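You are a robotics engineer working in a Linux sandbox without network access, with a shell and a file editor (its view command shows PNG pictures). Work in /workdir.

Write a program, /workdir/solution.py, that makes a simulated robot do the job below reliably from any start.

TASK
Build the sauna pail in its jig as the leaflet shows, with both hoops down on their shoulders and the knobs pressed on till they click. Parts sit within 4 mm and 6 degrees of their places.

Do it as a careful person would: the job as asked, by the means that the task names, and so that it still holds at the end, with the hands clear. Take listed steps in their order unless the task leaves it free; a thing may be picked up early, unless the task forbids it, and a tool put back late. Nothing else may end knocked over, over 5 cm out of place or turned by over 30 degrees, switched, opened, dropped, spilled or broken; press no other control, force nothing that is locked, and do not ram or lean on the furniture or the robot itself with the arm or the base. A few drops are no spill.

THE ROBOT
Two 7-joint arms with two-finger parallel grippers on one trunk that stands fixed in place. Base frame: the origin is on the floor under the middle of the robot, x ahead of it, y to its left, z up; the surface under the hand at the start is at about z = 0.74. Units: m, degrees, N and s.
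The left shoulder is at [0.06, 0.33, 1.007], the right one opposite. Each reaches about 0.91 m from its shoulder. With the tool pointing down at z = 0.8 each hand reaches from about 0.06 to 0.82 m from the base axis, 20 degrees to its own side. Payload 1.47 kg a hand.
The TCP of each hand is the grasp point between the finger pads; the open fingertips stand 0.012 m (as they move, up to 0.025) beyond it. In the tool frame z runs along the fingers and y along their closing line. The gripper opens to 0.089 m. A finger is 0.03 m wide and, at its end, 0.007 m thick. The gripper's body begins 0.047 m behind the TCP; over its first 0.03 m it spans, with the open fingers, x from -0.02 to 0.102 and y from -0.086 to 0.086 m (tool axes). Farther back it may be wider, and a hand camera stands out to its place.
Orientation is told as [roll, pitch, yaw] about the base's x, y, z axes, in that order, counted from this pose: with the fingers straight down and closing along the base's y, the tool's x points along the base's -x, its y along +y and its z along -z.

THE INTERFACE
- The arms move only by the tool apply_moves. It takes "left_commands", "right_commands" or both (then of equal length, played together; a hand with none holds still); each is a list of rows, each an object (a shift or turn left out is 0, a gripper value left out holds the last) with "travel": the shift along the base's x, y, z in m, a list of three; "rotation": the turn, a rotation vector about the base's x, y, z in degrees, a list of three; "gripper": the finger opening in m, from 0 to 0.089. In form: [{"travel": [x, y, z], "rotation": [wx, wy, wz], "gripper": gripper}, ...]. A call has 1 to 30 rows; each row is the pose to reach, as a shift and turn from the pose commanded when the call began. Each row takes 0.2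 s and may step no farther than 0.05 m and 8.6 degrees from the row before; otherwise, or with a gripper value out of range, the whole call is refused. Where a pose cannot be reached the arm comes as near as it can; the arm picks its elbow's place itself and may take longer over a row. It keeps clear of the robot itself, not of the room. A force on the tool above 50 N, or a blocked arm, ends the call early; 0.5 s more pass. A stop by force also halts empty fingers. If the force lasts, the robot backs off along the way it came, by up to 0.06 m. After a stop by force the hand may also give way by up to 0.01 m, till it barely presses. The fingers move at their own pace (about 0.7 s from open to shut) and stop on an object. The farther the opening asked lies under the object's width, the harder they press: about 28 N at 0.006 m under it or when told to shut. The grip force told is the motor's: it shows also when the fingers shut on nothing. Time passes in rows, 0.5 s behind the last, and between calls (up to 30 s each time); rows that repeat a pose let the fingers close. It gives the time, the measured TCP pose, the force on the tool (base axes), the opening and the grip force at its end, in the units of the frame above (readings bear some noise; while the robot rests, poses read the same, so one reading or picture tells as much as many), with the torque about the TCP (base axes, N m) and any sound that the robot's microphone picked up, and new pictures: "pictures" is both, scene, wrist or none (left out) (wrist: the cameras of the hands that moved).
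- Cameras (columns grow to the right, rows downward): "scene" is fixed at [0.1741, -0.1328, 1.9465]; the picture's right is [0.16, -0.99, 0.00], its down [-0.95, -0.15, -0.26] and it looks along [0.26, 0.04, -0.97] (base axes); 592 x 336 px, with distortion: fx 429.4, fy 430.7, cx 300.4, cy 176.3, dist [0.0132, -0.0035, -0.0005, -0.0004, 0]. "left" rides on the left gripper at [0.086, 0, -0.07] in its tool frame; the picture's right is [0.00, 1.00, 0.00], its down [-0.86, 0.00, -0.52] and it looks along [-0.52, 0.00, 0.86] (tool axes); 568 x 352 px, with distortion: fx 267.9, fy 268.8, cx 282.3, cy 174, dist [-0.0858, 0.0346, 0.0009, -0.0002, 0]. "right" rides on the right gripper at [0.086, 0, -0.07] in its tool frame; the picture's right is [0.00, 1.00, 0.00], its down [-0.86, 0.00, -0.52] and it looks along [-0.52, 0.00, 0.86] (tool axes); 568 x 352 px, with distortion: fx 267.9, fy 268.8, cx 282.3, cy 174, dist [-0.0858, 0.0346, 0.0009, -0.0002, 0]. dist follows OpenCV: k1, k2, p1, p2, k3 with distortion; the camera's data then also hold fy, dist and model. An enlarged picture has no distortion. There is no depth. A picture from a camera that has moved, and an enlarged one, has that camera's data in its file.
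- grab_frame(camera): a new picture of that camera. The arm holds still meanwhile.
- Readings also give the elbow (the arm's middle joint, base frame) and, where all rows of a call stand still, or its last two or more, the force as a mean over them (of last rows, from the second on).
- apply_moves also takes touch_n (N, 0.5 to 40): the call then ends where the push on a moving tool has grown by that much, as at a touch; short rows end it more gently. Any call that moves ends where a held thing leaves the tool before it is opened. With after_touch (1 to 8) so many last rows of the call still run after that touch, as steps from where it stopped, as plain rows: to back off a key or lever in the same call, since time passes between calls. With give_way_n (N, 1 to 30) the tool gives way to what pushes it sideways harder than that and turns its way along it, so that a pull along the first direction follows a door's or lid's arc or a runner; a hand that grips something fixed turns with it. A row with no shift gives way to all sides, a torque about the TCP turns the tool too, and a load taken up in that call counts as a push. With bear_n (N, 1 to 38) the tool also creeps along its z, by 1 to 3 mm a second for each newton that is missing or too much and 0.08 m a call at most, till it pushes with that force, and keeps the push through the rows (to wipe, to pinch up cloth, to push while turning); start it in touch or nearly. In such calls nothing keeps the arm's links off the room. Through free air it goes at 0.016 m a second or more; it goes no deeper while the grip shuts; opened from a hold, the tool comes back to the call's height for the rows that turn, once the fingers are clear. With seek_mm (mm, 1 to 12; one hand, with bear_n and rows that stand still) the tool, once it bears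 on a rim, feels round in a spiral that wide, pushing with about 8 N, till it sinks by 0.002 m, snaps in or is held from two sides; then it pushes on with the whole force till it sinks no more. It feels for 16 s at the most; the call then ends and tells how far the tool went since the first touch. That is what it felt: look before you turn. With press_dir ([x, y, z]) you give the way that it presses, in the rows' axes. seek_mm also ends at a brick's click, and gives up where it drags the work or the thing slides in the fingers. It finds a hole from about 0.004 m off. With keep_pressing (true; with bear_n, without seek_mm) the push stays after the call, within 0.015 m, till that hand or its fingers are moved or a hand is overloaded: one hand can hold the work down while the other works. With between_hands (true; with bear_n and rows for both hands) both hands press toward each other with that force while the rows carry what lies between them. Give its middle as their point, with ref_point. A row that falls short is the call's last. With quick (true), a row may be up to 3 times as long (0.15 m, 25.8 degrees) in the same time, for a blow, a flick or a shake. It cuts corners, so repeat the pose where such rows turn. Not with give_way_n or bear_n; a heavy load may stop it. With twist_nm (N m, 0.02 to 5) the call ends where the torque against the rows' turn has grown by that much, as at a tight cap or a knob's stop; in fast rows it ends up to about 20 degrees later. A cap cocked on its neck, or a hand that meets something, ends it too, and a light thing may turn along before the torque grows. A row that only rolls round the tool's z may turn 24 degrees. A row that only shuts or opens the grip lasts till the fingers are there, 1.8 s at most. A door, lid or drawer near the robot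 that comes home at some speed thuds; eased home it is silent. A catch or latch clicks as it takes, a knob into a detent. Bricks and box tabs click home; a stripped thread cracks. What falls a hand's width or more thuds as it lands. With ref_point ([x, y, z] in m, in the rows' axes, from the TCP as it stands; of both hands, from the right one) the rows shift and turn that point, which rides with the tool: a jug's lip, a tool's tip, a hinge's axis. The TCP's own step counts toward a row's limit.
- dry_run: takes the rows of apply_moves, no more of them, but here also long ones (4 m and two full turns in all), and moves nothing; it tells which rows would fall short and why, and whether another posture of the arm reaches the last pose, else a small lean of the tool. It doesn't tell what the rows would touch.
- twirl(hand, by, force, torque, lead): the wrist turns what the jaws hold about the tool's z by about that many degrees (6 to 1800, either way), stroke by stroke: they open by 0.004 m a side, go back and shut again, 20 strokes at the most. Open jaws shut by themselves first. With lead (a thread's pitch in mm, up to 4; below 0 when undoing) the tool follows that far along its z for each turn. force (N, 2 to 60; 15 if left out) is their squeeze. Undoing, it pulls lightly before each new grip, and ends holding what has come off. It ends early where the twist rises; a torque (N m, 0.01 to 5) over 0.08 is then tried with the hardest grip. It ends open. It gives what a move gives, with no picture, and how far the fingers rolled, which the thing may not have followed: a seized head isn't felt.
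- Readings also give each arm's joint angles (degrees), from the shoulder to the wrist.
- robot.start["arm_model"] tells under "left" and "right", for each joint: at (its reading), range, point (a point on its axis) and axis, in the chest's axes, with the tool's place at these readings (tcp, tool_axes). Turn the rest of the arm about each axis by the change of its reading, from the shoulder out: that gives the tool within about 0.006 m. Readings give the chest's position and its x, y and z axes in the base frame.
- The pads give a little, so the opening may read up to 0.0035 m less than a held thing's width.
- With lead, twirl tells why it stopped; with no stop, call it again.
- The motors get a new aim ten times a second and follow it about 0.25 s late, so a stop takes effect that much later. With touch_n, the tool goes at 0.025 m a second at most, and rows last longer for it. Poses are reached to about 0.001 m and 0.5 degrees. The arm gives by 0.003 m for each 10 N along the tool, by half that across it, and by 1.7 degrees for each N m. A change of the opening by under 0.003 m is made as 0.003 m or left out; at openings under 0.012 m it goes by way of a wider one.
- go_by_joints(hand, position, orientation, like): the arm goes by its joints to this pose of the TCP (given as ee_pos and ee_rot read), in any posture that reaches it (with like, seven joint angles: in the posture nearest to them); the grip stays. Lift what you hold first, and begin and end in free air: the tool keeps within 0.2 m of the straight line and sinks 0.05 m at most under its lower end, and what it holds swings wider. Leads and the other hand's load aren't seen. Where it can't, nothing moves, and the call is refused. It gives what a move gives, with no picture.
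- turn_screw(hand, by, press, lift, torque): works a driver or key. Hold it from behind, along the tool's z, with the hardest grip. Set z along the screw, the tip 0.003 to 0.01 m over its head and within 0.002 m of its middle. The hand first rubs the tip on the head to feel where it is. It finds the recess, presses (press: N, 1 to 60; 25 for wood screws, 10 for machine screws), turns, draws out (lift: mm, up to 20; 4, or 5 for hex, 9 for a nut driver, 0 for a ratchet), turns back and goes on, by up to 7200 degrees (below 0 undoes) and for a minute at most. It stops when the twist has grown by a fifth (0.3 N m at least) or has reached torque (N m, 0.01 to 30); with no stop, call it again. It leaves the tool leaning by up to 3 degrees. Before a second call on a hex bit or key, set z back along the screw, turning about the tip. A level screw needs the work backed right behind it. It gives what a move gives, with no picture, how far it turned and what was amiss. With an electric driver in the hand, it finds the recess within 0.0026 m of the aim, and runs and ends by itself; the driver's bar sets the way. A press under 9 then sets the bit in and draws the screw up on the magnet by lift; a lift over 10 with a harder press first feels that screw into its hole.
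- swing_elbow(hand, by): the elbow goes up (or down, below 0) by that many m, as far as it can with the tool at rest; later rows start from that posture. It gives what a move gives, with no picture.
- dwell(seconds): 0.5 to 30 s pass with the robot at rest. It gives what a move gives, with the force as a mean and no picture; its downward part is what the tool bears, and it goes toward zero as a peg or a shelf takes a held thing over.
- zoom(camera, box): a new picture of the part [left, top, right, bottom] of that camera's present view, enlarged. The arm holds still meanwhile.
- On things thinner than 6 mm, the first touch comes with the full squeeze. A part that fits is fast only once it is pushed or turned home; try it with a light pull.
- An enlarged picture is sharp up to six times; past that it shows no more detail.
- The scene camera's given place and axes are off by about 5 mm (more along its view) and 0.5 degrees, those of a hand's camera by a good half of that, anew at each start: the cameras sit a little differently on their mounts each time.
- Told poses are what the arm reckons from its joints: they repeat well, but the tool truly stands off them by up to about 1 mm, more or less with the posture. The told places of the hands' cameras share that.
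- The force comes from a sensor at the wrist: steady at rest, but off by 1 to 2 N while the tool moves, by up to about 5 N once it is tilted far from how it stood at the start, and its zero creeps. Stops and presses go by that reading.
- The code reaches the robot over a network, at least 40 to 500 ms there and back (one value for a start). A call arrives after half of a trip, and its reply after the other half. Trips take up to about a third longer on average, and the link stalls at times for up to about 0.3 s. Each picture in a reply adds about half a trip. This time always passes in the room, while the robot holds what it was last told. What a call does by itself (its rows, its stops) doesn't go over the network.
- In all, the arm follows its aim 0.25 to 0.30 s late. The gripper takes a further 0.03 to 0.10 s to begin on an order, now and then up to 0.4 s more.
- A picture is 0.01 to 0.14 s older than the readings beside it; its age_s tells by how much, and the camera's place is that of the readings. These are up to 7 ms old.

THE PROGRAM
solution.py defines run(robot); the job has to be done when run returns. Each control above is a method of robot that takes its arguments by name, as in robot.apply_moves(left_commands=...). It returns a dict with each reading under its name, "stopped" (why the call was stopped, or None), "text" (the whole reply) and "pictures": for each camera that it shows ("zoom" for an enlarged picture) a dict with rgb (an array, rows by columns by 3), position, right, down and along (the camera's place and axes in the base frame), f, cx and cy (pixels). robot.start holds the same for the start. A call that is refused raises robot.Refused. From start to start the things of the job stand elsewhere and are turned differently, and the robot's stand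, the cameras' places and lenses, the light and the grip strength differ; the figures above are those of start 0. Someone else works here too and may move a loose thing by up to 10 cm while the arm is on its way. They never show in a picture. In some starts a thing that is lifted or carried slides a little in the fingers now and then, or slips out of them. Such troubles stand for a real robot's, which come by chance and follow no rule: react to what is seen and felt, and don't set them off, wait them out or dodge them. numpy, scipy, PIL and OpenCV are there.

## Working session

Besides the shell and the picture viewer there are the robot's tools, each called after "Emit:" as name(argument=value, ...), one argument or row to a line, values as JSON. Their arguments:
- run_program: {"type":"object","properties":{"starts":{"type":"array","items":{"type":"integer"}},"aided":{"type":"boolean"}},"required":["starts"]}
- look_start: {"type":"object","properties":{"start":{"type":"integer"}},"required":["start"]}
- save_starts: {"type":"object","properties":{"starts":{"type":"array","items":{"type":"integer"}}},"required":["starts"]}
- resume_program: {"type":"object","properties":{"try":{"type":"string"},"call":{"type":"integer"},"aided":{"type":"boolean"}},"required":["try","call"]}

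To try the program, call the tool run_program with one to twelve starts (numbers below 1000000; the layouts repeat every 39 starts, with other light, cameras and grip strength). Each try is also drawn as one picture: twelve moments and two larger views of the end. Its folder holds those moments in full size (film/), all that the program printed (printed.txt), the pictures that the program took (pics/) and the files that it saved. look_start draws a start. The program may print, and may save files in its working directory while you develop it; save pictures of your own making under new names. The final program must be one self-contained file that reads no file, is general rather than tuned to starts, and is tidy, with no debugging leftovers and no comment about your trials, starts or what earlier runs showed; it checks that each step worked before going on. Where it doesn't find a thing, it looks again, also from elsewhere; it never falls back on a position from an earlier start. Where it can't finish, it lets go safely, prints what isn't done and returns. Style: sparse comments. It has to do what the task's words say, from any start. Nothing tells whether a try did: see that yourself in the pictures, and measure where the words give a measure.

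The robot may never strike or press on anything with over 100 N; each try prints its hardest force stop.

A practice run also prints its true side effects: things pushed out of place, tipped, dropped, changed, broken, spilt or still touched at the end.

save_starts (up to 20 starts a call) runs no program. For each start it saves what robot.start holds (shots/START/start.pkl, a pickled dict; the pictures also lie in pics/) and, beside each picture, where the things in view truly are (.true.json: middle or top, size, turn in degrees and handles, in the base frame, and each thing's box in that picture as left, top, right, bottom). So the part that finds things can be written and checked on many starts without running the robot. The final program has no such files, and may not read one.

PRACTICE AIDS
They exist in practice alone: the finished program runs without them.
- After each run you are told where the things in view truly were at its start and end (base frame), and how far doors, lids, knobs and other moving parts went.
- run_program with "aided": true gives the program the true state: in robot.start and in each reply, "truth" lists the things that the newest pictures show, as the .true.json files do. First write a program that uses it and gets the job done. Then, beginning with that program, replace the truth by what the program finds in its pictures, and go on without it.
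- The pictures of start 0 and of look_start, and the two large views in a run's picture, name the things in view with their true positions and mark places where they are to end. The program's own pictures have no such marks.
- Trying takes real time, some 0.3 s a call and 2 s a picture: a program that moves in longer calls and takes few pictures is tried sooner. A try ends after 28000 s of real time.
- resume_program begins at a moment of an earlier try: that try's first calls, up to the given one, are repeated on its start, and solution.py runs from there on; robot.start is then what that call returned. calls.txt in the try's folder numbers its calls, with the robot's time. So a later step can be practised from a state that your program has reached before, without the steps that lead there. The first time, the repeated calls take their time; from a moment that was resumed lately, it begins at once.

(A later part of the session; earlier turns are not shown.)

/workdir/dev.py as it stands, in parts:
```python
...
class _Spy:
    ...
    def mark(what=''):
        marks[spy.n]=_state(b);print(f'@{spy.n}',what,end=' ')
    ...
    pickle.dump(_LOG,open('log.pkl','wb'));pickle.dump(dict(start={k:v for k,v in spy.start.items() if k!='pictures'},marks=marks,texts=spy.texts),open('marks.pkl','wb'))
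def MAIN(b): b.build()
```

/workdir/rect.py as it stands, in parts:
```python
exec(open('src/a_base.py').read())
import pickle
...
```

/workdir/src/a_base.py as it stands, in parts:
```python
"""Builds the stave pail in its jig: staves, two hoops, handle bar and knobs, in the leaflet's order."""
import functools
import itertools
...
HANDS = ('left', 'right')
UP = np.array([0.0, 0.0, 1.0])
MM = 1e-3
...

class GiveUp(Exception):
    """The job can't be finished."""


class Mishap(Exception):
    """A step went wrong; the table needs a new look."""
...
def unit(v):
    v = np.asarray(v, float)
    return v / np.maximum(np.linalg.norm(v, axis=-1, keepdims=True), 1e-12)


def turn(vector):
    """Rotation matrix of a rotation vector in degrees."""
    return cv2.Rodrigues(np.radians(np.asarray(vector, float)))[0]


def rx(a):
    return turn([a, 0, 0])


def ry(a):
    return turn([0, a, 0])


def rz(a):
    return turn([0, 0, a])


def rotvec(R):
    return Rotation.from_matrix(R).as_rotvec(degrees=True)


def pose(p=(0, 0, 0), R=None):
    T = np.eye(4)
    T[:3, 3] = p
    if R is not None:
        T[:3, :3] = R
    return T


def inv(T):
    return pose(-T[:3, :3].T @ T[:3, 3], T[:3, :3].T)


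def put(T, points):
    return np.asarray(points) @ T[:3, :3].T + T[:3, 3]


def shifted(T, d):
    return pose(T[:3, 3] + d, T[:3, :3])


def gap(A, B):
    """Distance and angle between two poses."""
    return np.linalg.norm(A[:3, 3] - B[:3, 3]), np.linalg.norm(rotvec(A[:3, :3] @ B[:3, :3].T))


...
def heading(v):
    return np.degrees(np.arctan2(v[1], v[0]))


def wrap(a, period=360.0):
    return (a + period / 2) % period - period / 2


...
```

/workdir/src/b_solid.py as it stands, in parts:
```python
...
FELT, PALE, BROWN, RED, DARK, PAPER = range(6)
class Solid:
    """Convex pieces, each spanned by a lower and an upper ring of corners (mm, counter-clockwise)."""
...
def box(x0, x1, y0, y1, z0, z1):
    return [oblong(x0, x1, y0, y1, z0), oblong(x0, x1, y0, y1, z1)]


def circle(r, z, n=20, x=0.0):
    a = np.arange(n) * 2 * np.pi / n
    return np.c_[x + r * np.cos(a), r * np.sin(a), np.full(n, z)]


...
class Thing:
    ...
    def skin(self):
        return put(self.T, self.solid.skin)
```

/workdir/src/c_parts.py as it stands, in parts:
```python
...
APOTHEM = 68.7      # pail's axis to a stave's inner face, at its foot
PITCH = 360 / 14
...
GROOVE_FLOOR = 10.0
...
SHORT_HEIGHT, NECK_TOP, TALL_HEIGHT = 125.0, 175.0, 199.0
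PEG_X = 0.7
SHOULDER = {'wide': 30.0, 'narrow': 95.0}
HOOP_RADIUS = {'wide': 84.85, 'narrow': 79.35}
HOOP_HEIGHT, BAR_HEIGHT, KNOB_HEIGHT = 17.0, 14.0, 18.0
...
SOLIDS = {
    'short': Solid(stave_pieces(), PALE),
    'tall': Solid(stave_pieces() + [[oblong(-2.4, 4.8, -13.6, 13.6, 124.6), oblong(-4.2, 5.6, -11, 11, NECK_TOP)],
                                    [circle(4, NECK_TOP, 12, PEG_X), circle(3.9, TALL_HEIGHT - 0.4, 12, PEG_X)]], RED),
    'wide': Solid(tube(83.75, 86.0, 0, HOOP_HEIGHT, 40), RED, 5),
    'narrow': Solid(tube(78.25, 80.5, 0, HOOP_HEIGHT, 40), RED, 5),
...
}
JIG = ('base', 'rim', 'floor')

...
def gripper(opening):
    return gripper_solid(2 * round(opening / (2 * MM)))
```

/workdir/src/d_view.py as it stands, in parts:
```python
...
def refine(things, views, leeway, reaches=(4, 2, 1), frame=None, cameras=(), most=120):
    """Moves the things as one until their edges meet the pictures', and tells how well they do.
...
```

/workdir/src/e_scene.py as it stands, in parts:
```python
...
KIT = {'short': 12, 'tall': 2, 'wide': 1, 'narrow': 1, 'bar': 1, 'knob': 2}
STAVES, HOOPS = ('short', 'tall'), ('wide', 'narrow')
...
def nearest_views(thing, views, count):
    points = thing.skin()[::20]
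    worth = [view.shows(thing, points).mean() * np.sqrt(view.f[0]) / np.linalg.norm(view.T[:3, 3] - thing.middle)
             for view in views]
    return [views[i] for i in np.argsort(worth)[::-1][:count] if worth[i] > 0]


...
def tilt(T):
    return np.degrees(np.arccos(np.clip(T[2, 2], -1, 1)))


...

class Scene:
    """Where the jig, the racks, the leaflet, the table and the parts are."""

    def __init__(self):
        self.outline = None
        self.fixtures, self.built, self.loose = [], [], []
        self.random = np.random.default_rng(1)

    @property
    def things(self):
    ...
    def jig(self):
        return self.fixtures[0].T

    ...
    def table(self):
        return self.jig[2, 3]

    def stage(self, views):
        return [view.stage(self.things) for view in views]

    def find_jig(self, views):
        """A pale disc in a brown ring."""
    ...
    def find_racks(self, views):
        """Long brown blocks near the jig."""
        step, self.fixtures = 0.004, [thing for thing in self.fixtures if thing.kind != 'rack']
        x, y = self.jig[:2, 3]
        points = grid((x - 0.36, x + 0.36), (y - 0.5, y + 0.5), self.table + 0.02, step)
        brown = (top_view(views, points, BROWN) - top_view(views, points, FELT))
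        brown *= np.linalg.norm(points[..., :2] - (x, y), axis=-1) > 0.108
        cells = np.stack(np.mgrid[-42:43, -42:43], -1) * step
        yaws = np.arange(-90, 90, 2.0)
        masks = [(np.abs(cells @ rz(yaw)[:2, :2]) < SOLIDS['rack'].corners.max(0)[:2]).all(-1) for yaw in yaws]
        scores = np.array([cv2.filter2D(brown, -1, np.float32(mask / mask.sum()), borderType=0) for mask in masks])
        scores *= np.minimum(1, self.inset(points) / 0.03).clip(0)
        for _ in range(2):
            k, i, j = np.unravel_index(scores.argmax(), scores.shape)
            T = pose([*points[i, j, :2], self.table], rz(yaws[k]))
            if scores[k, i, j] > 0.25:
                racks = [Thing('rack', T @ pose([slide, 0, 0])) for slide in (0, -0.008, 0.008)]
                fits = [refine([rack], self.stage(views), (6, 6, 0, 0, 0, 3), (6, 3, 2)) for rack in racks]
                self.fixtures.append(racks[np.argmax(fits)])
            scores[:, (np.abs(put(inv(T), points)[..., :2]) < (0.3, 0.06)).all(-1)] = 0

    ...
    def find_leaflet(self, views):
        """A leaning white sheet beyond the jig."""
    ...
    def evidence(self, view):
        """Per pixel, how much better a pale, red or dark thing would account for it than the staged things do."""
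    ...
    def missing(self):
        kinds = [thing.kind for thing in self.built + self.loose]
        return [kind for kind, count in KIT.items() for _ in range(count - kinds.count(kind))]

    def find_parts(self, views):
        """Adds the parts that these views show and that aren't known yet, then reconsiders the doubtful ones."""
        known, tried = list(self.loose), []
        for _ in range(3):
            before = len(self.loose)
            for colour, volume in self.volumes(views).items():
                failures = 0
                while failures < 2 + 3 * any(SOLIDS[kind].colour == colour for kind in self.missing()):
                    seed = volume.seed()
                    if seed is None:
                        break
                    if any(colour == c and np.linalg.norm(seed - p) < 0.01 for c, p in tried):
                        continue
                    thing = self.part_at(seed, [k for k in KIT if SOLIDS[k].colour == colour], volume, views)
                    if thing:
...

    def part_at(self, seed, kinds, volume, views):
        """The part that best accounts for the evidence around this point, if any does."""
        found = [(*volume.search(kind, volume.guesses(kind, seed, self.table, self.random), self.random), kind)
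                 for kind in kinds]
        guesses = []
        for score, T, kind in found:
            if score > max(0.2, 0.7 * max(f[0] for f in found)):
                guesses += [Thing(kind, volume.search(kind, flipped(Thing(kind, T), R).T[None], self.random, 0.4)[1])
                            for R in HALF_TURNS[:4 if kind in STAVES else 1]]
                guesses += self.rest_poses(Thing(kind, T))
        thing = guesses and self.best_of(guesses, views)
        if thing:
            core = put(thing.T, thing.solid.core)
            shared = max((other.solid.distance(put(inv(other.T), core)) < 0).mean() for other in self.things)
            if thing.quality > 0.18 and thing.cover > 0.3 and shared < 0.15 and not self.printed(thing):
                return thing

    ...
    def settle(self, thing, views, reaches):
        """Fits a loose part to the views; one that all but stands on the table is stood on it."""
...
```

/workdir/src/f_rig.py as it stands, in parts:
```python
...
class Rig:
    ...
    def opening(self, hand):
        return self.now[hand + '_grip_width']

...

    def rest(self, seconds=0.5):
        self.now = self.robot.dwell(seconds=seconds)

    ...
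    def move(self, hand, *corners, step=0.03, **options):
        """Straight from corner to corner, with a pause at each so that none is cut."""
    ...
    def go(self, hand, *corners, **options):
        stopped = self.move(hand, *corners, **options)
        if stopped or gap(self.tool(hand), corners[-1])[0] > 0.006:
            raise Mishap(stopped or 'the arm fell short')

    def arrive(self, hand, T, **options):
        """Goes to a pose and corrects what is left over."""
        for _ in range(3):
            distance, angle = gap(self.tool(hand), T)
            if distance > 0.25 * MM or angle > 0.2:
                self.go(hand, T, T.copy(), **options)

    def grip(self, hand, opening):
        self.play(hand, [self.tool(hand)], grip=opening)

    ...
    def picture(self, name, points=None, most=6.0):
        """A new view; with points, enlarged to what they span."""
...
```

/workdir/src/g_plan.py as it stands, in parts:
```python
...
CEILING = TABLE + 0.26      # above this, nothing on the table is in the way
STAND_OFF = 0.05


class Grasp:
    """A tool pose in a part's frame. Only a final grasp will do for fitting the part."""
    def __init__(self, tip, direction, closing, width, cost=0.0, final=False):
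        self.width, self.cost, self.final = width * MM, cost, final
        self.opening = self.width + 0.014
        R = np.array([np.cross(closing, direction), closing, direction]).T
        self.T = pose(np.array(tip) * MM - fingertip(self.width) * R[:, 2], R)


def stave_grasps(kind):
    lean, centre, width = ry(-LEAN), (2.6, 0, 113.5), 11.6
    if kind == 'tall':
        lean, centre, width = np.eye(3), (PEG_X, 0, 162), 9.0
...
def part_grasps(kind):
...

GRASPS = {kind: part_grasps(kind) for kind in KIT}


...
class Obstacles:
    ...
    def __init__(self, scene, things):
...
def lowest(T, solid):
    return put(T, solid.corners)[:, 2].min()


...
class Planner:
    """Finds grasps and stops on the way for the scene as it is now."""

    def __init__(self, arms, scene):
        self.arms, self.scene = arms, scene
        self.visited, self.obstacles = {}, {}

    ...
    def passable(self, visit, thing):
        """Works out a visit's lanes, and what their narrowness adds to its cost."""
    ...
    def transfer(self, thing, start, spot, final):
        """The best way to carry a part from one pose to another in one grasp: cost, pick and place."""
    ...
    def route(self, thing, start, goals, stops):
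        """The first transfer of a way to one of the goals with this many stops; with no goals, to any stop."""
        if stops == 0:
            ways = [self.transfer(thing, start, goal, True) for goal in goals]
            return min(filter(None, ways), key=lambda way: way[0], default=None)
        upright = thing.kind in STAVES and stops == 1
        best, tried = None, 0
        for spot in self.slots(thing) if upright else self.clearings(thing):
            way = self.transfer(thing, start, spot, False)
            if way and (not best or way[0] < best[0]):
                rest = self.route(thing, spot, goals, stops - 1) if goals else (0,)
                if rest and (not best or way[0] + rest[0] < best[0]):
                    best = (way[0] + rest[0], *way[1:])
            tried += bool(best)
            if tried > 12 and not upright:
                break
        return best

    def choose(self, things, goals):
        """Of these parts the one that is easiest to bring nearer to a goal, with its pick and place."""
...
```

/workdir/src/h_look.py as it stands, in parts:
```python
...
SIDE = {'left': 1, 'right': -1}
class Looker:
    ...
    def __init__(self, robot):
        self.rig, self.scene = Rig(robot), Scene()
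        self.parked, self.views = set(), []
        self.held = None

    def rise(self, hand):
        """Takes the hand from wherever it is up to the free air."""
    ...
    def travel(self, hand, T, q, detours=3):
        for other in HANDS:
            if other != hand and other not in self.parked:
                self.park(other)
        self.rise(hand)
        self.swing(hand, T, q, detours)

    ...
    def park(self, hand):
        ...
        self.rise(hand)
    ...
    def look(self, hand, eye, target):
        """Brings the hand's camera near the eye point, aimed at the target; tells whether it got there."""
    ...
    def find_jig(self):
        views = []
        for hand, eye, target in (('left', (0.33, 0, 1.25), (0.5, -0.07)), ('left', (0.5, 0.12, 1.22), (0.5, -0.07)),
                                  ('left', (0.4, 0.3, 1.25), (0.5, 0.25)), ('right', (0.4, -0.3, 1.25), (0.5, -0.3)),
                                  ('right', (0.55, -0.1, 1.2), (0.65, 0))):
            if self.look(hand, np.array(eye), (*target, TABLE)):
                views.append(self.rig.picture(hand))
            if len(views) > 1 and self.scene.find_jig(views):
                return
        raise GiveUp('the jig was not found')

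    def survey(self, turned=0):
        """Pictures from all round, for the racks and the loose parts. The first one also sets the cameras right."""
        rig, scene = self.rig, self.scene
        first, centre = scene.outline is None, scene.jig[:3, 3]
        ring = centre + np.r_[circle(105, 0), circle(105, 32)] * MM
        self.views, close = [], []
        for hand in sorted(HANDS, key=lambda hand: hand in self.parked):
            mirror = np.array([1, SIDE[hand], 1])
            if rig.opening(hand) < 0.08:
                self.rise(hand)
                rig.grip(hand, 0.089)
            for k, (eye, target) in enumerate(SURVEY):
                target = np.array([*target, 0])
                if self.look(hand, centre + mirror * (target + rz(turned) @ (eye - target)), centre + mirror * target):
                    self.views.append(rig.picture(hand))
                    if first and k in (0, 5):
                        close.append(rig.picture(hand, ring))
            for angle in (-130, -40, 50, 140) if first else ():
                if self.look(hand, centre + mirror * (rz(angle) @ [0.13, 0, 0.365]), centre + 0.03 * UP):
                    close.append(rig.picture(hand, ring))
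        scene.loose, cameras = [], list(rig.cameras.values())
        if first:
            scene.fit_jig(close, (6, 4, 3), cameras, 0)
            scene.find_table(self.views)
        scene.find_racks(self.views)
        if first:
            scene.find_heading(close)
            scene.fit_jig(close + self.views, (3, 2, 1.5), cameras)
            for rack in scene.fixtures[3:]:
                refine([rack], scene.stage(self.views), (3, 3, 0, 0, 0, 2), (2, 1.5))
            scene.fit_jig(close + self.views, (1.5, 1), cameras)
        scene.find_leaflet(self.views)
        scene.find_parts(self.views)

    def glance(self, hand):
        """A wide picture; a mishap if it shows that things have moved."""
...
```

View /workdir/v/a.png

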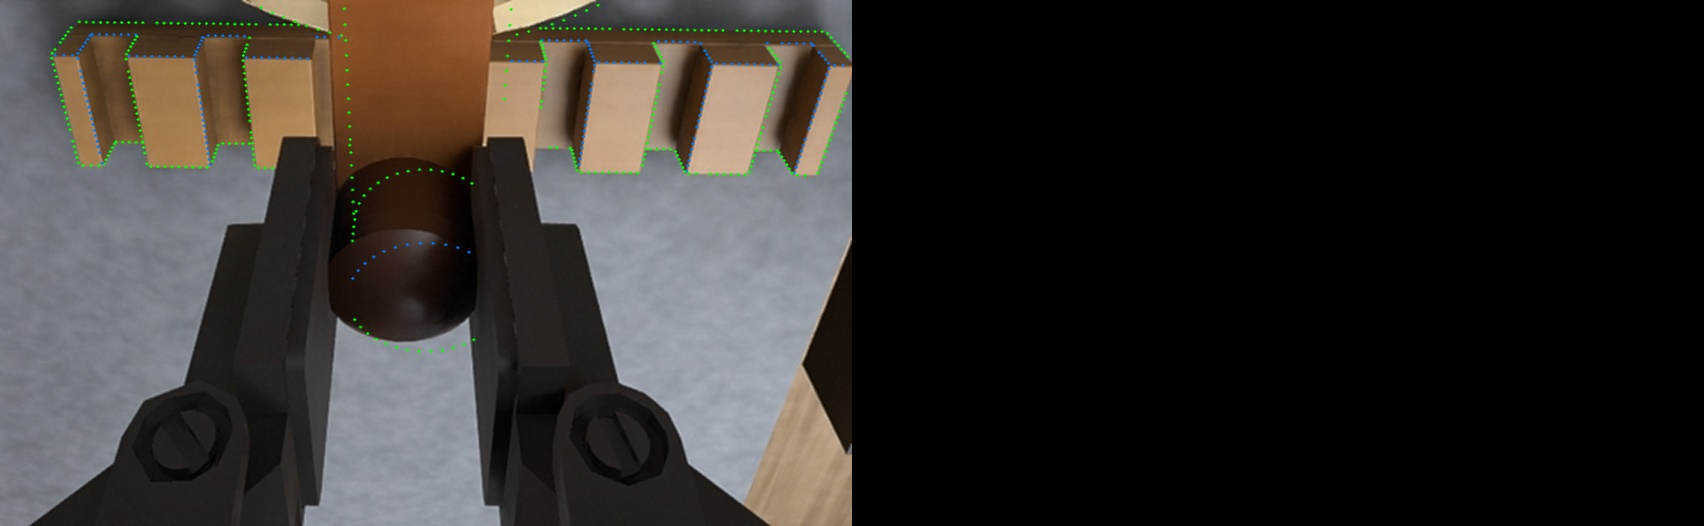

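```bash
cd /workdir && cat > src/i_hand.py <<'E'


# ---------------------------------------------------------------- handling parts

class Handler(Looker):
    """Picks parts up, measures how they sit in the fingers, and puts them down."""

    def approach(self, visit):
        """Brings the open hand to just short of a visit's pose, with a look on the way and one there."""
        (_, back, top, gate), q = visit.empty
        self.travel(visit.hand, gate, q)
        views = [self.glance(visit.hand)]
        self.rig.go(visit.hand, top, back, grip=visit.grasp.opening + 0.02)
        return views + [self.glance(visit.hand)]

    def close_on(self, hand, tool, grasp):
        """Moves the fingers in round a part and shuts them."""
        rig = self.rig
        rig.arrive(hand, tool @ pose(-STAND_OFF * UP), grip=grasp.opening)
        rig.move(hand, tool, step=0.005, touch_n=5)
        if gap(rig.tool(hand), tool)[0] < 0.004:
            rig.arrive(hand, tool)
            rig.grip(hand, 0)
        print('  grip', rig.opening(hand), rig.force(hand), np.round(gap(rig.tool(hand), tool), 4))  # DEV
        if not grasp.holds(rig.opening(hand)):
            self.withdraw(hand, grasp.opening)
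            raise Mishap('the fingers missed a part')

    def withdraw(self, hand, opening):
        self.rig.grip(hand, max(opening, 0.013))
        self.rig.move(hand, self.rig.tool(hand) @ pose(-STAND_OFF * UP), step=0.01)

    def pick(self, thing, visit):
        """Takes the part as planned; tells False if a close look shows that the plan no longer fits."""
        rig, scene, hand = self.rig, self.scene, visit.hand
        views, planned = self.approach(visit), thing.T
        scene.recheck(thing, views)
        tool = thing.T @ inv(planned) @ visit.tool
        print('  pick', round(thing.quality, 2), round(thing.cover, 2), np.round(gap(tool, visit.tool), 4))  # DEV
        self.note('pick', views[-1].stage(scene.things))  # DEV
        distance, angle = gap(tool, visit.tool)
        if thing.quality < 0.15 or thing.cover < 0.2 or distance > 0.005 or angle > 8:
            rig.go(hand, *visit.empty[0][2:])
            if thing.quality < 0.2 or thing.cover < 0.2:
                raise Mishap(f'a {NAMES[thing.kind]} is not where it seemed to be')
            return False
        self.close_on(hand, shifted(tool, max(0, scene.table - lowest(tool, gripper(visit.grasp.width))) * UP), visit.grasp)
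        scene.loose.remove(thing)
        self.held, self.origin = Thing(thing.kind, inv(visit.grasp.T)), visit
        rig.go(hand, shifted(tool, 0.03 * UP), step=0.006)
        rig.go(hand, *visit.loaded[0][2:])
        return True

    def tool_for(self, T):
        """The tool pose that puts the held part at T."""
        return T @ inv(self.held.T)

    def part_pose(self, hand):
        return self.rig.tool(hand) @ self.held.T

    def carry(self, visit, height):
        """Brings the held part over its spot, at most this high above it, and tells how high that is."""
        corners, q = visit.loaded
        height = min(height, corners[2][2, 3] - visit.tool[2, 3])
        self.travel(visit.hand, corners[-1], q)
        self.rig.go(visit.hand, corners[2], self.tool_for(shifted(visit.spot, height * UP)))
        return height

    def inspect(self, hand, *points):
        """Measures how the part sits in the fingers, where it may have slid or turned; gives the view."""
        rig, held = self.rig, self.held
        rig.rest()
        view = rig.picture(hand, np.concatenate([put(self.part_pose(hand), held.solid.corners), *points]))
        pads = view.tool @ pose(0.016 * UP)
        down = pads[:3, :3] @ unit(-pads[2, :3] * [1, 0, 1])
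        parts = [Thing(held.kind, shifted(pads @ pose(R=ry(swing)) @ inv(pads) @ view.tool @ held.T, slide * down))
                 for slide in (0, 0.005, 0.01) for swing in (0, 8, -8)]
        for part in parts:
            view.stage(self.scene.things + [part])
            part.quality = refine([part], [view], (2, 0.5, 2, 1, 3, 1), (3, 2, 1, 0.6), pads, most=200)
        part = max(parts, key=lambda part: part.quality + 0.03 * (part is parts[0]))
        view.stage(self.scene.things + [part])
        d = inv(pads) @ part.T @ inv(view.tool @ held.T) @ pads  # DEV
        print('  held', round(part.quality, 2), parts.index(part), (d[:3, 3] / MM).round(1), rotvec(d[:3, :3]).round(1))  # DEV
        self.note('held', view)  # DEV
        if part.quality < 0.25:
            raise Mishap(f'the {NAMES[held.kind]} does not sit in the fingers as it should')
        held.T = inv(view.tool) @ part.T
        return view

    def sight(self, view, targets, goal):
        """The goal, moved by as much as the things round it seem shifted from here."""
        copies = [Thing(thing.kind, thing.T) for thing in targets]
        view.stage([thing for thing in view.staged if thing not in targets] + copies)
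        quality = refine(copies, [view], (1.5, 1.5, 0, 0, 0, 0.1), (2, 1, 0.6), goal, most=max(60, 600 // len(copies)))
        print('  target', round(quality, 2), ((inv(goal) @ copies[0].T @ inv(targets[0].T) @ goal)[:3, 3] / MM).round(1))  # DEV
        self.note('target', view)  # DEV
        return copies[0].T @ inv(targets[0].T) @ goal if quality > 0.15 else goal

    def lower(self, hand, T, touch=4, step=0.0015):
        """Moves the held part to T, or till it touches; tells how far above T it ends."""
        stopped = self.rig.move(hand, self.tool_for(T), step=step, touch_n=touch)
        if not self.origin.grasp.holds(self.rig.opening(hand)):
            raise Mishap(f'the {NAMES[self.held.kind]} slipped out')
        print('  lower', bool(stopped), ((inv(T) @ self.part_pose(hand))[:3, 3] / MM).round(1))  # DEV
        return self.part_pose(hand)[2, 3] - T[2, 3]

    def release(self, visit, T):
        thing, self.held = Thing(self.held.kind, T), None
        self.withdraw(visit.hand, visit.grasp.width + 0.008)
        return thing

    def insert(self, visit, targets, rim, aside=(0, 0)):
        """Stands the held stave in a groove or slot whose edges are `rim` above its floor.

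        It comes down clear of its neighbours, by `aside`, and moves in between them just over the rim.
        """
        rig, hand = self.rig, visit.hand
        height = self.carry(visit, 0.145 if np.any(aside) else rim + 0.03)
        for attempt, x in enumerate(np.array([0, 0.7, -0.7, 0, 1.4, -1.4, 0]) * MM):
            if attempt % 3 == 0:
                rig.go(hand, shifted(rig.tool(hand), (visit.spot[2, 3] + height - self.part_pose(hand)[2, 3]) * UP), step=0.01)
                goal = self.sight(self.inspect(hand, put(visit.spot, circle(45, 20) * MM)), targets, visit.spot)
                wide = np.multiply(aside, 1 + attempt / 3)
                rig.arrive(hand, self.tool_for(goal @ pose([*wide, height])))
                clear = self.lower(hand, goal @ pose([*wide, rim + 0.004]), step=0.005) < 0.003
            if clear:
                rig.arrive(hand, self.tool_for(goal @ pose([x, 0, rim + 0.003])), step=0.002)
                above = self.lower(hand, goal @ pose([x, 0, -0.004])) - 0.004
                if 0.0015 < above < rim - 0.006:
                    above = self.lower(hand, goal @ pose([x, 0, -0.006]), touch=12) - 0.006
                if above < 0.005:
                    return self.release(visit, visit.spot)
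        raise Mishap('a stave would not go in')

    def set_down(self, visit):
        """Lays the held part on whatever is at the spot."""
        self.carry(visit, 0.03)
        self.lower(visit.hand, shifted(visit.spot, -0.006 * UP), touch=3, step=0.002)
        return self.release(visit, visit.spot)

    def put_aside(self, visit):
        """Leaves the held part at a stop on its way: in a rack, or on the table."""
        racks = [thing for thing in self.scene.fixtures if thing.kind == 'rack'
                 and thing.solid.distance(put(inv(thing.T), visit.spot[None, :3, 3]))[0] < 0.003]
        if racks and self.held.kind in STAVES and tilt(visit.spot) < 3:
            thing = self.insert(visit, racks, 0.0166)
        else:
            thing = self.set_down(visit)
        thing.quality = 0.4
        self.scene.loose.append(thing)
        self.rig.go(visit.hand, *visit.empty[0][2:])

    def let_go(self):
        """After a mishap: puts back what is still held, and takes the hands up."""
        rig = self.rig
        if self.held and self.origin.grasp.holds(rig.opening(self.origin.hand)):
            hand = self.origin.hand
            try:
                self.set_down(self.origin)
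            except Mishap:
                if self.origin.grasp.holds(rig.opening(hand)):
                    drop = lowest(self.part_pose(hand), self.held.solid) - self.scene.table + 0.005
                    rig.move(hand, shifted(rig.tool(hand), -drop * UP), step=0.005, touch_n=3)
                    self.release(self.origin, None)
        self.held = None
        for hand in HANDS:
            self.rise(hand)

    def move_on(self, things, goals, shun=None):
        """Picks up one of these parts. Gives the visit at a goal, or None if it had to go to a stop first."""
        self.mark()  # DEV
        choice = Planner(self.rig.arm, self.scene, shun).choose(things, goals)
        if not choice:
            return False
        stops, thing, pick, place = choice
        print(thing.kind, 'stops', stops, pick.hand, thing.middle.round(3), 'tilt', round(tilt(thing.T)), 'tool', round(180 - tilt(pick.tool)), round(180 - tilt(place.tool)), 'w', pick.grasp.width, round(pick.cost, 1), round(place.cost, 1), 'to', place.spot[:3, 3].round(3))  # DEV
        if self.pick(thing, pick):
            if not stops:
                return place
            self.put_aside(place)

    def make_room(self, things):
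        """Moves the nearest neighbour of one of these parts well away from it; tells whether there was one."""
        pairs = [(cKDTree(thing.skin()).query(other.skin()[::5])[0].min(), i, j)
                 for i, thing in enumerate(things) for j, other in enumerate(self.scene.loose) if other is not thing]
        return any(self.move_on([self.scene.loose[j]], [], things[i]) is None
                   for distance, i, j in sorted(pairs)[:6] if distance < ELBOW_ROOM)

    def fetch(self, kind, goals):
        """Gets a part of this kind into a hand that can fit it, and gives that hand's visit at a goal."""
        scene = self.scene
        for _ in range(16):
            things = [thing for thing in scene.loose if thing.kind == kind]
            across = [thing for thing in scene.loose if scene.on_jig(thing)]
            if not things:
                raise Mishap(f'no {NAMES[kind]} is in sight')
            if len(across) > 1 or across and across[0] not in things:
                things, place = across, self.move_on(across, [])
            else:
                things = across or things
                place = self.move_on(things, goals)
            if place:
                return place
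            if place is False and not self.make_room(things):
                break
        raise Mishap(f'no way was found to bring a {NAMES[kind]} to the jig')
E
rm src/i_job.py; cat > src/j_job.py <<'E'


# ---------------------------------------------------------------- building the pail

SLOTS = (0, 7, 13, 8, 12, 9, 11, 10, 1, 6, 2, 5, 3, 4)
HOLE = (APOTHEM + PEG_X) * MM
PEG_HEIGHT = (TALL_HEIGHT - NECK_TOP) * MM
SEARCH = np.r_[[[0, 0, 0]], circle(1.5, 0, 6), circle(3, 0, 10)] * MM


class Builder(Handler):

    def slot(self, k):
        return self.scene.jig @ pose(R=rz(90 + k * PITCH)) @ pose(np.array([APOTHEM, 0, GROOVE_FLOOR]) * MM)

    def places(self):
        """Each part's kind and pose in the finished pail, in the leaflet's order."""
        def over(height, x=0.0):
            return self.scene.jig @ pose(R=rz(90)) @ pose([x, 0, (GROOVE_FLOOR + height) * MM])
        return [('short' if k % 7 else 'tall', self.slot(k)) for k in SLOTS] + \
               [(kind, over(SHOULDER[kind])) for kind in HOOPS] + [('bar', over(NECK_TOP))] + \
               [('knob', over(NECK_TOP + BAR_HEIGHT, x)) for x in (HOLE, -HOLE)]

    def built_at(self, kind, T):
        return next((t for t in self.scene.built if t.kind == kind and gap(t.T, T)[0] < 0.015), None)

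    def staves(self):
        return [thing for thing in self.scene.built if thing.kind in STAVES]

    def confirm(self, thing, visit):
        """Counts a part that was just let go as built, and checks that it stands where it should."""
        scene = self.scene
        scene.built.append(thing)
        self.rig.rest()
        view = self.rig.picture(visit.hand)
        seen = Thing(thing.kind, thing.T)
        view.stage(scene.things[:scene.things.index(thing)] + scene.loose + [seen])
        quality = refine([seen], [view], (1, 1, 1, 1.5, 2, 1), (3, 2, 1), thing.T)
        print('  placed', round(quality, 2), ((inv(thing.T) @ seen.T)[:3, 3] / MM).round(1), rotvec((inv(thing.T) @ seen.T)[:3, :3]).round(1))  # DEV
        self.note('placed', view)  # DEV
        self.rig.go(visit.hand, *visit.empty[0][2:])
        if quality < 0.25 or not fits(seen, thing.T):
            raise Mishap(f'a {NAMES[thing.kind]} does not seem to be in its place')

    def examine(self):
        """Looks at the pail from three sides and measures each part in it."""
        rig, scene = self.rig, self.scene
        self.mark('examine')  # DEV
        centre, views = scene.jig[:3, 3], []
        hand = min(HANDS, key=lambda hand: hand in self.parked)
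        self.rise(hand)
        rig.grip(hand, 0.089)
        for angle in (180, 60, -60, 120, -120):
            if len(views) < 3 and self.look(hand, centre + rz(angle * SIDE[hand]) @ [0.2, 0, 0.39], centre + 0.11 * UP):
                views.append(rig.picture(hand, centre + np.r_[circle(105, 0), circle(85, 215)] * MM))
        if len(views) < 2:
            raise Mishap('the pail could not be looked at')
        scene.measure_built(views)
        for view in views:  # DEV
            self.note('examine', view)  # DEV
        print('examined', [(t.kind[0], round(t.quality, 2), round(t.cover, 2), (put(inv(T) @ t.T, t.solid.middle * [1, 1, 2]) / MM - t.solid.middle * [1, 1, 2] / MM).round(1).tolist()) for k, T in self.places() for t in [self.built_at(k, T)] if t])  # DEV

    def visit_to(self, thing, spot, grasps, cost=lambda visit: 0):
        """The best visit of an empty hand to a part of the pail."""
        planner = Planner(self.rig.arm, self.scene)
        visits = [visit for hand in HANDS for found in planner.visits(hand, thing, spot, grasps).values() for visit in found]
        for visit in sorted(visits, key=lambda v: v.cost + v.grasp.cost + cost(v) + 0.5 * (v.hand in self.parked)):
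            planner.passable(visit, thing)
            if visit.empty:
                return visit
        raise Mishap(f'a {NAMES[thing.kind]} in the pail is out of reach')

    def fit_stave(self, kind, place):
        neighbours = [side for side in (1, -1) for thing in self.staves()
                      if 0.02 < side * put(inv(place), thing.T[:3, 3])[1] < 0.04 and gap(place, thing.T)[0] < 0.04]
        visit = self.fetch(kind, [place])
        aside = (0.008, -0.0015 * sum(neighbours)) if neighbours else (0, 0)
        self.confirm(self.insert(visit, self.scene.fixtures[:2], 0.0216, aside), visit)

    def straighten(self):
        """Stands up the staves that lean out so far that a hoop would catch on them."""
        for _ in range(3):
            leaning = [(self.built_at(kind, T), T) for kind, T in self.places()[:14]]
            leaning = [(stave, T) for stave, T in leaning
                       if put(inv(T) @ stave.T, [0, 0, min(2 * stave.solid.middle[2], NECK_TOP * MM)])[0] > 0.0016]
            for stave, T in leaning:
                print('straighten', stave.kind)  # DEV
                visit = self.visit_to(stave, T, [grasp for grasp in GRASPS[stave.kind] if grasp.final])
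                self.approach(visit)
                self.close_on(visit.hand, T @ pose(R=ry(-0.3)) @ visit.grasp.T, visit.grasp)
                self.withdraw(visit.hand, visit.grasp.opening)
                self.rig.go(visit.hand, *visit.empty[0][2:])
                stave.T = T
            if not leaning:
                return
            self.examine()

    def fit_hoop(self, kind, place):
        """The fingers don't fit between hoop and staves, so the hoop is let go at their top and slides down."""
        rig, scene = self.rig, self.scene
        hoop = next((t for t in scene.loose if t.kind == kind and scene.encircles(t)), None)
        if hoop:
            scene.loose.remove(hoop)
        else:
            self.examine()
            self.straighten()
            visit = self.fetch(kind, [scene.jig @ pose([0, 0, 0.131])])
            hand, height = visit.hand, self.carry(visit, 0.095)
            for y in np.array([0, 0, 2, -2, 3.5, -3.5]) * MM:
                goal = self.sight(self.inspect(hand), self.staves(), visit.spot)
                rig.arrive(hand, self.tool_for(shifted(goal, [0, y, height])))
                self.lower(hand, shifted(goal, [0, y, 0]), step=0.004)
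                self.inspect(hand)
                if tilt(self.part_pose(hand)) < 3 and self.part_pose(hand)[2, 3] < goal[2, 3] + 0.003:
                    break
                rig.go(hand, shifted(rig.tool(hand), (goal[2, 3] + height - self.part_pose(hand)[2, 3]) * UP), step=0.01)
            else:
                raise Mishap(f'the {NAMES[kind]} would not go over the staves')
            rig.arrive(hand, self.tool_for(goal))
            self.mark('drop')  # DEV
            hoop = self.release(visit, place)
            rig.go(hand, *visit.empty[0][2:])
        scene.built.append(hoop)
        for attempt in range(5):
            self.examine()
            if hoop not in scene.built:
                raise Mishap(f'the {NAMES[kind]} is not on its shoulder')
            if fits(hoop, place):
                return
            self.press_hoop(hoop, place, (0, 0, 100, -100, 0)[attempt])
        raise Mishap(f'the {NAMES[kind]} would not go down')

    def press_hoop(self, hoop, place, off):
        """Pushes a hoop down with the shut fingers, this many degrees round from its highest point."""
        rig = self.rig
        toward = heading(-hoop.T[:, 2]) + off
        visit = self.visit_to(hoop, hoop.T, PRESSES[hoop.kind], lambda v: abs(wrap(heading(v.spot[:, 0]) - toward)) / 8)
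        print('press', hoop.kind, round(toward), round(heading(visit.spot[:, 0])))  # DEV
        self.approach(visit)
        rig.grip(visit.hand, 0)
        rig.go(visit.hand, visit.tool @ pose(-0.01 * UP), step=0.01)
        seated = pose(place[:3, 3], rz(heading(visit.spot[:, 0]))) @ visit.grasp.T
        rig.move(visit.hand, visit.tool, shifted(seated, -0.005 * UP), step=0.002, touch_n=15)
        print('  pressed to', (rig.tool(visit.hand)[:3, 3] - seated[:3, 3]).round(4) / MM)  # DEV
        rig.go(visit.hand, *visit.empty[0][1:])
        hoop.T = place

    def find_pegs(self, visit, height):
        """The tops of both pegs, seen past the held bar from either side of it; the one under the camera first."""
        rig, hand, views = self.rig, visit.hand, []
        talls = sorted((t for t in self.staves() if t.kind == 'tall'), key=lambda t: -t.middle @ rig.tool(hand)[:3, 0])
        for y in (0.058, -0.058):
            rig.move(hand, self.tool_for(visit.spot @ pose([0, y, height])))
            views.append(self.inspect(hand, put(visit.spot, box(-80, 80, -14, 14, -25, 25)).reshape(-1, 3) * MM))
        pegs = []
        for tall in talls:
            necks = [Thing('neck', tall.T @ pose(R=rx(a) @ ry(b))) for a, b in ((0, 0), (1, 0), (-1, 0), (0, 1), (0, -1))]
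            for neck in necks:
                for view in views:
                    view.stage([t for t in self.scene.things if t is not tall] + [neck, Thing('bar', view.tool @ self.held.T)])
                neck.quality = refine([neck], views, (0, 0, 0.5, 1.5, 1.5, 1), (2.5, 1.5, 1, 0.6), tall.T, most=200)
            neck = max(necks, key=lambda neck: neck.quality)
            pegs.append(put(neck.T, np.array([PEG_X, 0, TALL_HEIGHT]) * MM))
            print('  peg', round(neck.quality, 2), (put(inv(visit.spot), pegs[-1]) / MM).round(1))  # DEV
        return pegs

    def fit_bar(self, kind, place):
        """One hole goes on its peg first, and draws that peg along while the other hole is brought over the other."""
        rig = self.rig
        visit = self.fetch(kind, [place])
        hand, height = visit.hand, self.carry(visit, 0.045)
        first, second = self.find_pegs(visit, height)
        way = np.sign((first - second) @ visit.spot[:3, 0])

        def across(a, b):
            x = unit(a - b) * way
            y = unit(np.cross(UP, x))
            return pose(a - way * HOLE * x, np.array([x, y, np.cross(x, y)]).T)

        rig.go(hand, self.tool_for(across(first + 0.015 * UP, second + 0.015 * UP)))
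        self.inspect(hand)
        for offset in SEARCH:
            rig.arrive(hand, self.tool_for(across(first + offset + 0.003 * UP, second + 0.012 * UP)), step=0.004)
            if self.lower(hand, across(first + offset - 0.005 * UP, second + 0.004 * UP), touch=2.5, step=0.001) < 0.002:
                break
        else:
            raise Mishap('the handle bar would not go on the first peg')
        for offset in SEARCH:
            drawn = second + offset + 2 * HOLE * unit(first - second - offset)
            rig.arrive(hand, self.tool_for(across(drawn - 0.006 * UP, second + offset + 0.003 * UP)), step=0.002)
            if self.lower(hand, across(drawn - 0.012 * UP, second + offset - 0.005 * UP), touch=3, step=0.001) < 0.002:
                break
        else:
            raise Mishap('the handle bar would not go on the second peg')
        self.lower(hand, shifted(visit.spot, -0.004 * UP), touch=8)
        self.confirm(self.release(visit, visit.spot), visit)

    def fit_knob(self, kind, place):
        rig = self.rig
        visit = self.fetch(kind, [place])
        hand, height = visit.hand, self.carry(visit, 0.035)
        holders = [t for t in self.scene.built if t.kind == 'bar' or t.kind == 'tall' and gap(t.T, place)[0] < 0.2]
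        for attempt, offset in enumerate(SEARCH):
            if attempt % 7 == 0:
                rig.go(hand, self.tool_for(shifted(visit.spot, height * UP)), step=0.005)
                goal = self.sight(self.inspect(hand, put(place, circle(30, -10) * MM)), holders, visit.spot)
            rig.arrive(hand, self.tool_for(shifted(goal, offset + 0.014 * UP)), step=0.005)
            if self.lower(hand, shifted(goal, offset - 0.002 * UP), touch=3, step=0.001) < 0.008:
                break
        else:
            raise Mishap('a knob would not go on its peg')
        for force in (12, 18, 25, 32, 39):
            if not rig.clicked():
                rig.move(hand, shifted(rig.tool(hand), -0.018 * UP), step=0.001, touch_n=force)
                print('  press', force, rig.now.get('heard'), ((inv(goal) @ self.part_pose(hand))[:3, 3] / MM).round(1), rig.force(hand))  # DEV
        if not rig.clicked():
            raise Mishap('a knob did not click')
        rig.move(hand, self.tool_for(pose([*goal[:2, 3], self.part_pose(hand)[2, 3] + MM], goal[:3, :3])), step=0.001)
        self.confirm(self.release(visit, visit.spot), visit)

    def take_stock(self, attempt):
        scene = self.scene
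        self.mark('stock')  # DEV
        if not scene.fixtures:
            self.park('left')
            self.find_jig()
        self.survey((0, 20, -20)[attempt % 3])
        if scene.missing():
            print('missing', scene.missing())  # DEV
            self.survey((-25, -20, 0)[attempt % 3], more=True)
        for kind, place in self.places():
            for thing in [t for t in scene.loose if t.kind == kind and kind != 'knob' and fits(t, place)]:
                scene.loose.remove(thing)
                scene.built.append(thing)
        print('stock', len(scene.built), 'built; missing', scene.missing(), [(t.kind, t.middle.round(3).tolist(), round(tilt(t.T)), round(t.quality, 2), round(t.cover, 2)) for t in scene.loose if tilt(t.T) > 1])  # DEV

    def undone(self):
        """The places that have no part yet, or one that is off."""
        if not self.scene.fixtures:
            return [(kind, None) for kind in self.scene.missing()]
        return [(kind, T) for kind, T in self.places() if not self.built_at(kind, T) or not fits(self.built_at(kind, T), T, 4)]

    def build(self):
        steps = {'short': self.fit_stave, 'tall': self.fit_stave, 'wide': self.fit_hoop, 'narrow': self.fit_hoop,
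                 'bar': self.fit_bar, 'knob': self.fit_knob}
        best, stuck = 0, 0
        for attempt in range(25):
            try:
                self.let_go()
                self.take_stock(attempt)
                for kind, place in self.places():
                    if not self.built_at(kind, place):
                        steps[kind](kind, place)
                self.examine()
                if len(self.scene.built) == len(self.places()):
                    return
            except Mishap as mishap:
                print(f'Looking again: {mishap}.')
            best, stuck = max(best, len(self.scene.built)), 0 if len(self.scene.built) > best else stuck + 1
            if stuck > 4:
                return

    def finish(self):
        self.let_go()
        for hand in HANDS:
            with contextlib.suppress(Mishap):
                self.park(hand)
        undone = [NAMES[kind] for kind, _ in self.undone()]
        print('Not in place: ' + ', '.join(undone) + '.' if undone else 'The pail is built.')


def run(robot):
    builder = Builder(robot)
    try:
        builder.build()
    finally:
        builder.finish()
E
python - <<'E'
def sub(f,a,b,n=1):
    s=open(f).read();assert s.count(a)>=1,(f,a);open(f,'w').write(s.replace(a,b) if n==0 else s.replace(a,b,n))
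sub('src/a_base.py','import functools','import contextlib\nimport functools')
sub('src/a_base.py','''class GiveUp(Exception):
    """The job can't be finished."""


''','')
sub('src/h_look.py',"raise GiveUp('the jig was not found')","raise Mishap('the jig was not found')")
sub('src/c_parts.py',"JIG = ('base', 'rim', 'floor')","""SOLIDS['neck'] = Solid([piece / MM for piece in SOLIDS['tall'].pieces[5:]], RED, 2)
JIG = ('base', 'rim', 'floor')
NAMES = {'short': 'short stave', 'tall': 'tall stave', 'wide': 'wide hoop', 'narrow': 'narrow hoop',
         'bar': 'handle bar', 'knob': 'knob'}""")
sub('src/f_rig.py','''    def rest(self''','''    def clicked(self):
        return any(sound in str(self.now.get('heard')) for sound in ('snap', 'click'))

    def rest(self''')
sub('src/f_rig.py','''        for _ in range(3):
            distance, angle = gap(self.tool(hand), T)
            if distance > 0.25 * MM or angle > 0.2:
                self.go(hand, T, T.copy(), **options)''','''        self.go(hand, T, T.copy(), **options)
        distance, angle = gap(self.tool(hand), T)
        if distance > 0.5 * MM or angle > 0.35:
            self.go(hand, T, T.copy())''')
sub('src/g_plan.py','STAND_OFF = 0.05','STAND_OFF = 0.05\nELBOW_ROOM = 0.13')
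sub('src/g_plan.py','''R[:, 2], R)

''','''R[:, 2], R)

    def holds(self, opening):
        return max(self.width - 0.004, 0.001) < opening < self.width + 0.004

''')
sub('src/g_plan.py','''GRASPS = {kind: part_grasps(kind) for kind in KIT}
''','''def hoop_presses(kind):
    """The shut fingers on a hoop's edge, leaning away from the staves."""
    for side, lean in itertools.product((1, -1), (15, 25)):
        edge = [HOOP_RADIUS[kind] - 2.3, 0, HOOP_HEIGHT + 1]
        yield Grasp(edge + ry(lean) @ [15.5, 0, 0], ry(lean) @ -UP, (0, side, 0), 0)


GRASPS = {kind: part_grasps(kind) for kind in KIT}
PRESSES = {kind: list(hoop_presses(kind)) for kind in HOOPS}
''')
sub('src/g_plan.py','''    def __init__(self, arms, scene):
        self.arms, self.scene = arms, scene''','''    def __init__(self, arms, scene, shun=None):
        self.arms, self.scene, self.shun = arms, scene, shun''')
sub('src/g_plan.py','''            way = self.transfer(thing, start, spot, False)
''','''            if self.shun and cKDTree(self.shun.skin()).query(put(spot, thing.solid.corners))[0].min() < ELBOW_ROOM:
                continue
            way = self.transfer(thing, start, spot, False)
''')
sub('src/h_look.py','''        self.held = None
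''','''        self.held = self.origin = None
''')
sub('src/h_look.py','''    def survey(self, turned=0):
        """Pictures from all round, for the racks and the loose parts. The first one also sets the cameras right."""''','''    def survey(self, turned, more=False):
        """Pictures from all round, afresh or in addition to the last ones. The first also set the cameras right."""''')
sub('src/h_look.py','''        self.views, close = [], []
''','''        self.views, close = self.views if more else [], []
''')
sub('src/h_look.py','''        scene.loose, cameras = [], list(rig.cameras.values())
''','''        scene.loose, cameras = [], list(rig.cameras.values())
        del scene.fixtures[3:]
''')
sub('src/h_look.py','''        scene.find_leaflet(self.views)
''','''        scene.find_leaflet(self.views)
        scene.measure_built(self.views, register=False)
''')
sub('src/e_scene.py',"        step, self.fixtures = 0.004, [thing for thing in self.fixtures if thing.kind != 'rack']\n        x, y = self.jig[:2, 3]","        step, (x, y) = 0.004, self.jig[:2, 3]")
sub('src/e_scene.py','''class Scene:
''','''def fits(thing, place, within=3.0):
    """Whether a part sits in a place of the pail, to so many mm; a hoop's whole rim has to be down."""
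    T, middle = inv(place) @ thing.T, thing.solid.middle
    off = np.linalg.norm(put(T, middle) - middle) / MM
    if thing.kind in HOOPS:
        return off < within and T[2, 3] / MM + HOOP_RADIUS[thing.kind] * np.radians(tilt(T)) < within + 0.5
    yaw = 0 if thing.kind == 'knob' else wrap(heading(T[:, 0]), 180 if thing.kind == 'bar' else 360)
    return off < within and max(tilt(T), abs(yaw)) < 1.5 * within


class Scene:
''')
sub('src/e_scene.py','''    def part_at(self''','''    def on_jig(self, thing):
        return np.linalg.norm((thing.skin() - self.jig[:3, 3])[:, :2], axis=1).min() < 0.092

    def encircles(self, hoop):
        return np.linalg.norm((hoop.middle - self.jig[:3, 3])[:2]) < 0.015 and hoop.middle[2] < self.table + 0.135

    def cover(self, thing, views):
        """How well the colours in these views bear a part out."""
        for view in views:
            view.gains = self.evidence(view.stage([other for other in self.things if other is not thing]))
        gain, area = np.sum([view.gain(thing) for view in views] + [(0, 1e-9)], 0)
        return gain / area

    def recheck(self, thing, views):
        """Fits a loose part afresh to some close views."""
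        self.stage(views)
        thing.quality = self.settle(thing, views, (3, 2, 1))
        thing.cover = self.cover(thing, views)

    def measure_built(self, views, register=True):
        """Fits each part of the pail to the views, and forgets those that they don't show."""
        for view in self.stage(views) if register else ():
            rim = Thing('rim', self.jig)
            refine([rim], [view.stage([t for t in self.things if t.kind != 'rim'] + [rim])], (1, 1, 0, 0, 0, 0), (2, 1), most=300)
            view.told = self.jig @ inv(rim.T) @ view.told
            view.patches.clear()
        for thing in list(self.built):
            near = nearest_views(thing, self.stage(views), 6)
            starts, leeway = [np.eye(4)], (1.5, 1.5, 4, 3, 3, 1)
            if thing.kind in STAVES:
                starts, leeway = [pose(R=ry(lean)) for lean in (0, 1.4, -1.4)], (0.5, 0.7, 1.5, 1.2, 1.5, 1)
            elif thing.kind in HOOPS:
                starts += [pose(0.007 * UP, turn(rz(yaw) @ [5, 0, 0])) for yaw in range(0, 360, 60)]
            guesses = [Thing(thing.kind, thing.T @ start) for start in starts]
            for view in near:
                view.stage([other for other in self.things if other is not thing])
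            for guess in guesses:
                guess.quality = refine([guess], near, leeway, (3, 2, 1), guess.T)
            best = max(guesses, key=lambda guess: guess.quality + 0.02 * (guess is guesses[0]))
            thing.T, thing.quality = best.T, best.quality
            thing.cover = self.cover(thing, near)
            if thing.cover < 0.1:
                print('dropping', thing.kind, thing.quality, thing.cover)  # DEV
                self.built.remove(thing)
        self.stage(views)

    def part_at(self''')
s=open('dev.py').read()
s=s.replace("def MAIN(b): b.build()","def MAIN(b):\n    try: b.build()\n    finally: b.finish()")
open('dev.py','w').write(s)
E
cat > x1.py <<'E'

RESUME=('013_start3',553)
def MAIN(b):
    for t,(k,T) in zip(b.scene.built,b.places()): t.T=T
    b.take_stock=lambda a: None if a==0 else Builder.take_stock(b,a)
    try: b.build()
    finally: b.finish()
E
sh mk.sh x1.py
```

```text
(no output)
```

Emit:
resume_program(
  try="013_start3",
  call=553,
)

```text
start 3: the program ran to its end; ended at 901 s after 12 calls; force stops 0; side effects: none; picture: runs/019_start3/film.png
truly, at the start (base frame, m): tall brown stave middle [0.236, -0.203, 0.839], turned -139.0 degrees; short pale stave middle [0.617, -0.198, 0.802], turned 170.0 degrees; short pale stave middle [0.451, -0.102, 0.802], turned -177.0 degrees; short pale stave middle [0.603, -0.08, 0.802], turned 132.0 degrees; short pale stave middle [0.313, -0.042, 0.802], turned -53.0 degrees; short pale stave middle [0.556, 0.059, 0.802], turned 20.0 degrees; short pale stave middle [0.568, -0.003, 0.802], turned -134.0 degrees; tall brown stave middle [0.282, 0.053, 0.839], turned 126.0 degrees; short pale stave middle [0.424, 0.245, 0.802], turned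 118.0 degrees; short pale stave middle [0.232, 0.236, 0.802], turned -169.0 degrees; short pale stave middle [0.236, -0.009, 0.802], turned -145.0 degrees; short pale stave middle [0.519, 0.116, 0.802], turned 102.0 degrees; short pale stave middle [0.328, 0.476, 0.802], turned -83.0 degrees; short pale stave middle [0.242, 0.364, 0.802], turned 102.0 degrees; wide copper hoop middle [0.507, 0.438, 0.748], turned 51.0 degrees; narrow copper hoop middle [0.418, -0.346, 0.748], turned 52.0 degrees
truly, at the end (base frame, m): tall brown stave middle [0.43, -0.055, 0.849], turned -89.0 degrees; short pale stave middle [0.503, 0.038, 0.813], turned 13.0 degrees; short pale stave middle [0.398, 0.089, 0.813], turned 116.0 degrees; short pale stave middle [0.489, -0.027, 0.813], turned -38.0 degrees; short pale stave middle [0.398, -0.048, 0.813], turned -115.0 degrees; short pale stave middle [0.371, 0.067, 0.813], turned 141.0 degrees; short pale stave middle [0.463, -0.048, 0.812], turned -64.0 degrees; tall brown stave middle [0.431, 0.096, 0.849], turned 90.0 degrees; short pale stave middle [0.504, 0.003, 0.813], turned -12.0 degrees; short pale stave middle [0.356, 0.037, 0.813], turned 167.0 degrees; short pale stave middle [0.463, 0.088, 0.813], turned 65.0 degrees; short pale stave middle [0.489, 0.068, 0.813], turned 39.0 degrees; short pale stave middle [0.372, -0.028, 0.813], turned -141.0 degrees; short pale stave middle [0.356, 0.004, 0.813], turned -168.0 degrees; wide copper hoop middle [0.507, 0.438, 0.748], turned 51.0 degrees; narrow copper hoop middle [0.418, -0.346, 0.748], turned 52.0 degrees
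@553 examine dropping short 0.3735580048521667 0.0897791001746461
examined [('t', 0.52, 2.93, [0.9, -1.1, -1.0]), ('t', 0.53, 2.95, [0.1, 0.6, -0.9]), ('s', 0.41, 2.55, [0.7, -0.1, -1.9]), ('s', 0.43, 2.55, [0.5, -0.2, -1.9]), ('s', 0.24, 2.43, [0.1, -0.8, -0.9]), ('s', 0.38, 2.49, [0.3, -0.7, -1.2]), ('s', 0.34, 2.41, [0.3, -0.6, -1.4]), ('s', 0.45, 2.44, [0.3, 0.3, -1.2]), ('s', 0.46, 1.44, [0.7, -0.6, -0.7]), ('s', 0.42, 1.49, [0.2, -0.3, -0.4]), ('s', 0.33, 0.28, [0.6, 0.2, -1.3]), ('s', 0.28, 1.2, [1.4, -0.4, -1.7]), ('s', 0.32, 0.86, [0.7, -0.7, -1.4])]
Not in place: short stave, wide hoop, narrow hoop, handle bar, knob, knob.
~^^^
  File "solution.py", line 2142, in MAIN
    try: b.build()
         ~~~~~~~^^
  File "solution.py", line 2056, in build
    steps[kind](kind, place)
    ~~~~~~~~~~~^^^^^^^^^^^^^
  File "solution.py", line 1909, in fit_hoop
    self.straighten()
    ~~~~~~~~~~~~~~~^^
  File "solution.py", line 1888, in straighten
    if put(inv(T) @ stave.T, [0, 0, min(2 * stave.solid.middle[2], NECK_TOP * MM)])[0] > 0.0016]
                    ^^^^^^^
AttributeError: 'NoneType' object has no attribute 'T'

clock: 901.1
left_ee_pos: [0.25, 0.6, 1.1501]
left_ee_rot: [0.1, 0.0, -39.9]
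left_ft_force: [0.3, 0.4, -0.3]
left_wrist_torque: [-0.05, 0.06, 0.0]
left_grip_width: 0.0888
left_finger_force: 0.1
left_joint angles: [-53.9, -26.1, -0.7, 111.7, -0.3, 94.3, 85.5]
left_elbow: [0.0109, 0.2639, 1.293]
right_ee_pos: [0.2502, -0.6002, 1.1503]
right_ee_rot: [0.0, -0.2, 40.0]
right_ft_force: [1.0, -0.9, -0.2]
right_wrist_torque: [0.13, 0.14, 0.0]
right_grip_width: 0.02
right_finger_force: 0.0
right_joint an
clock 901.1 cpu 3
```

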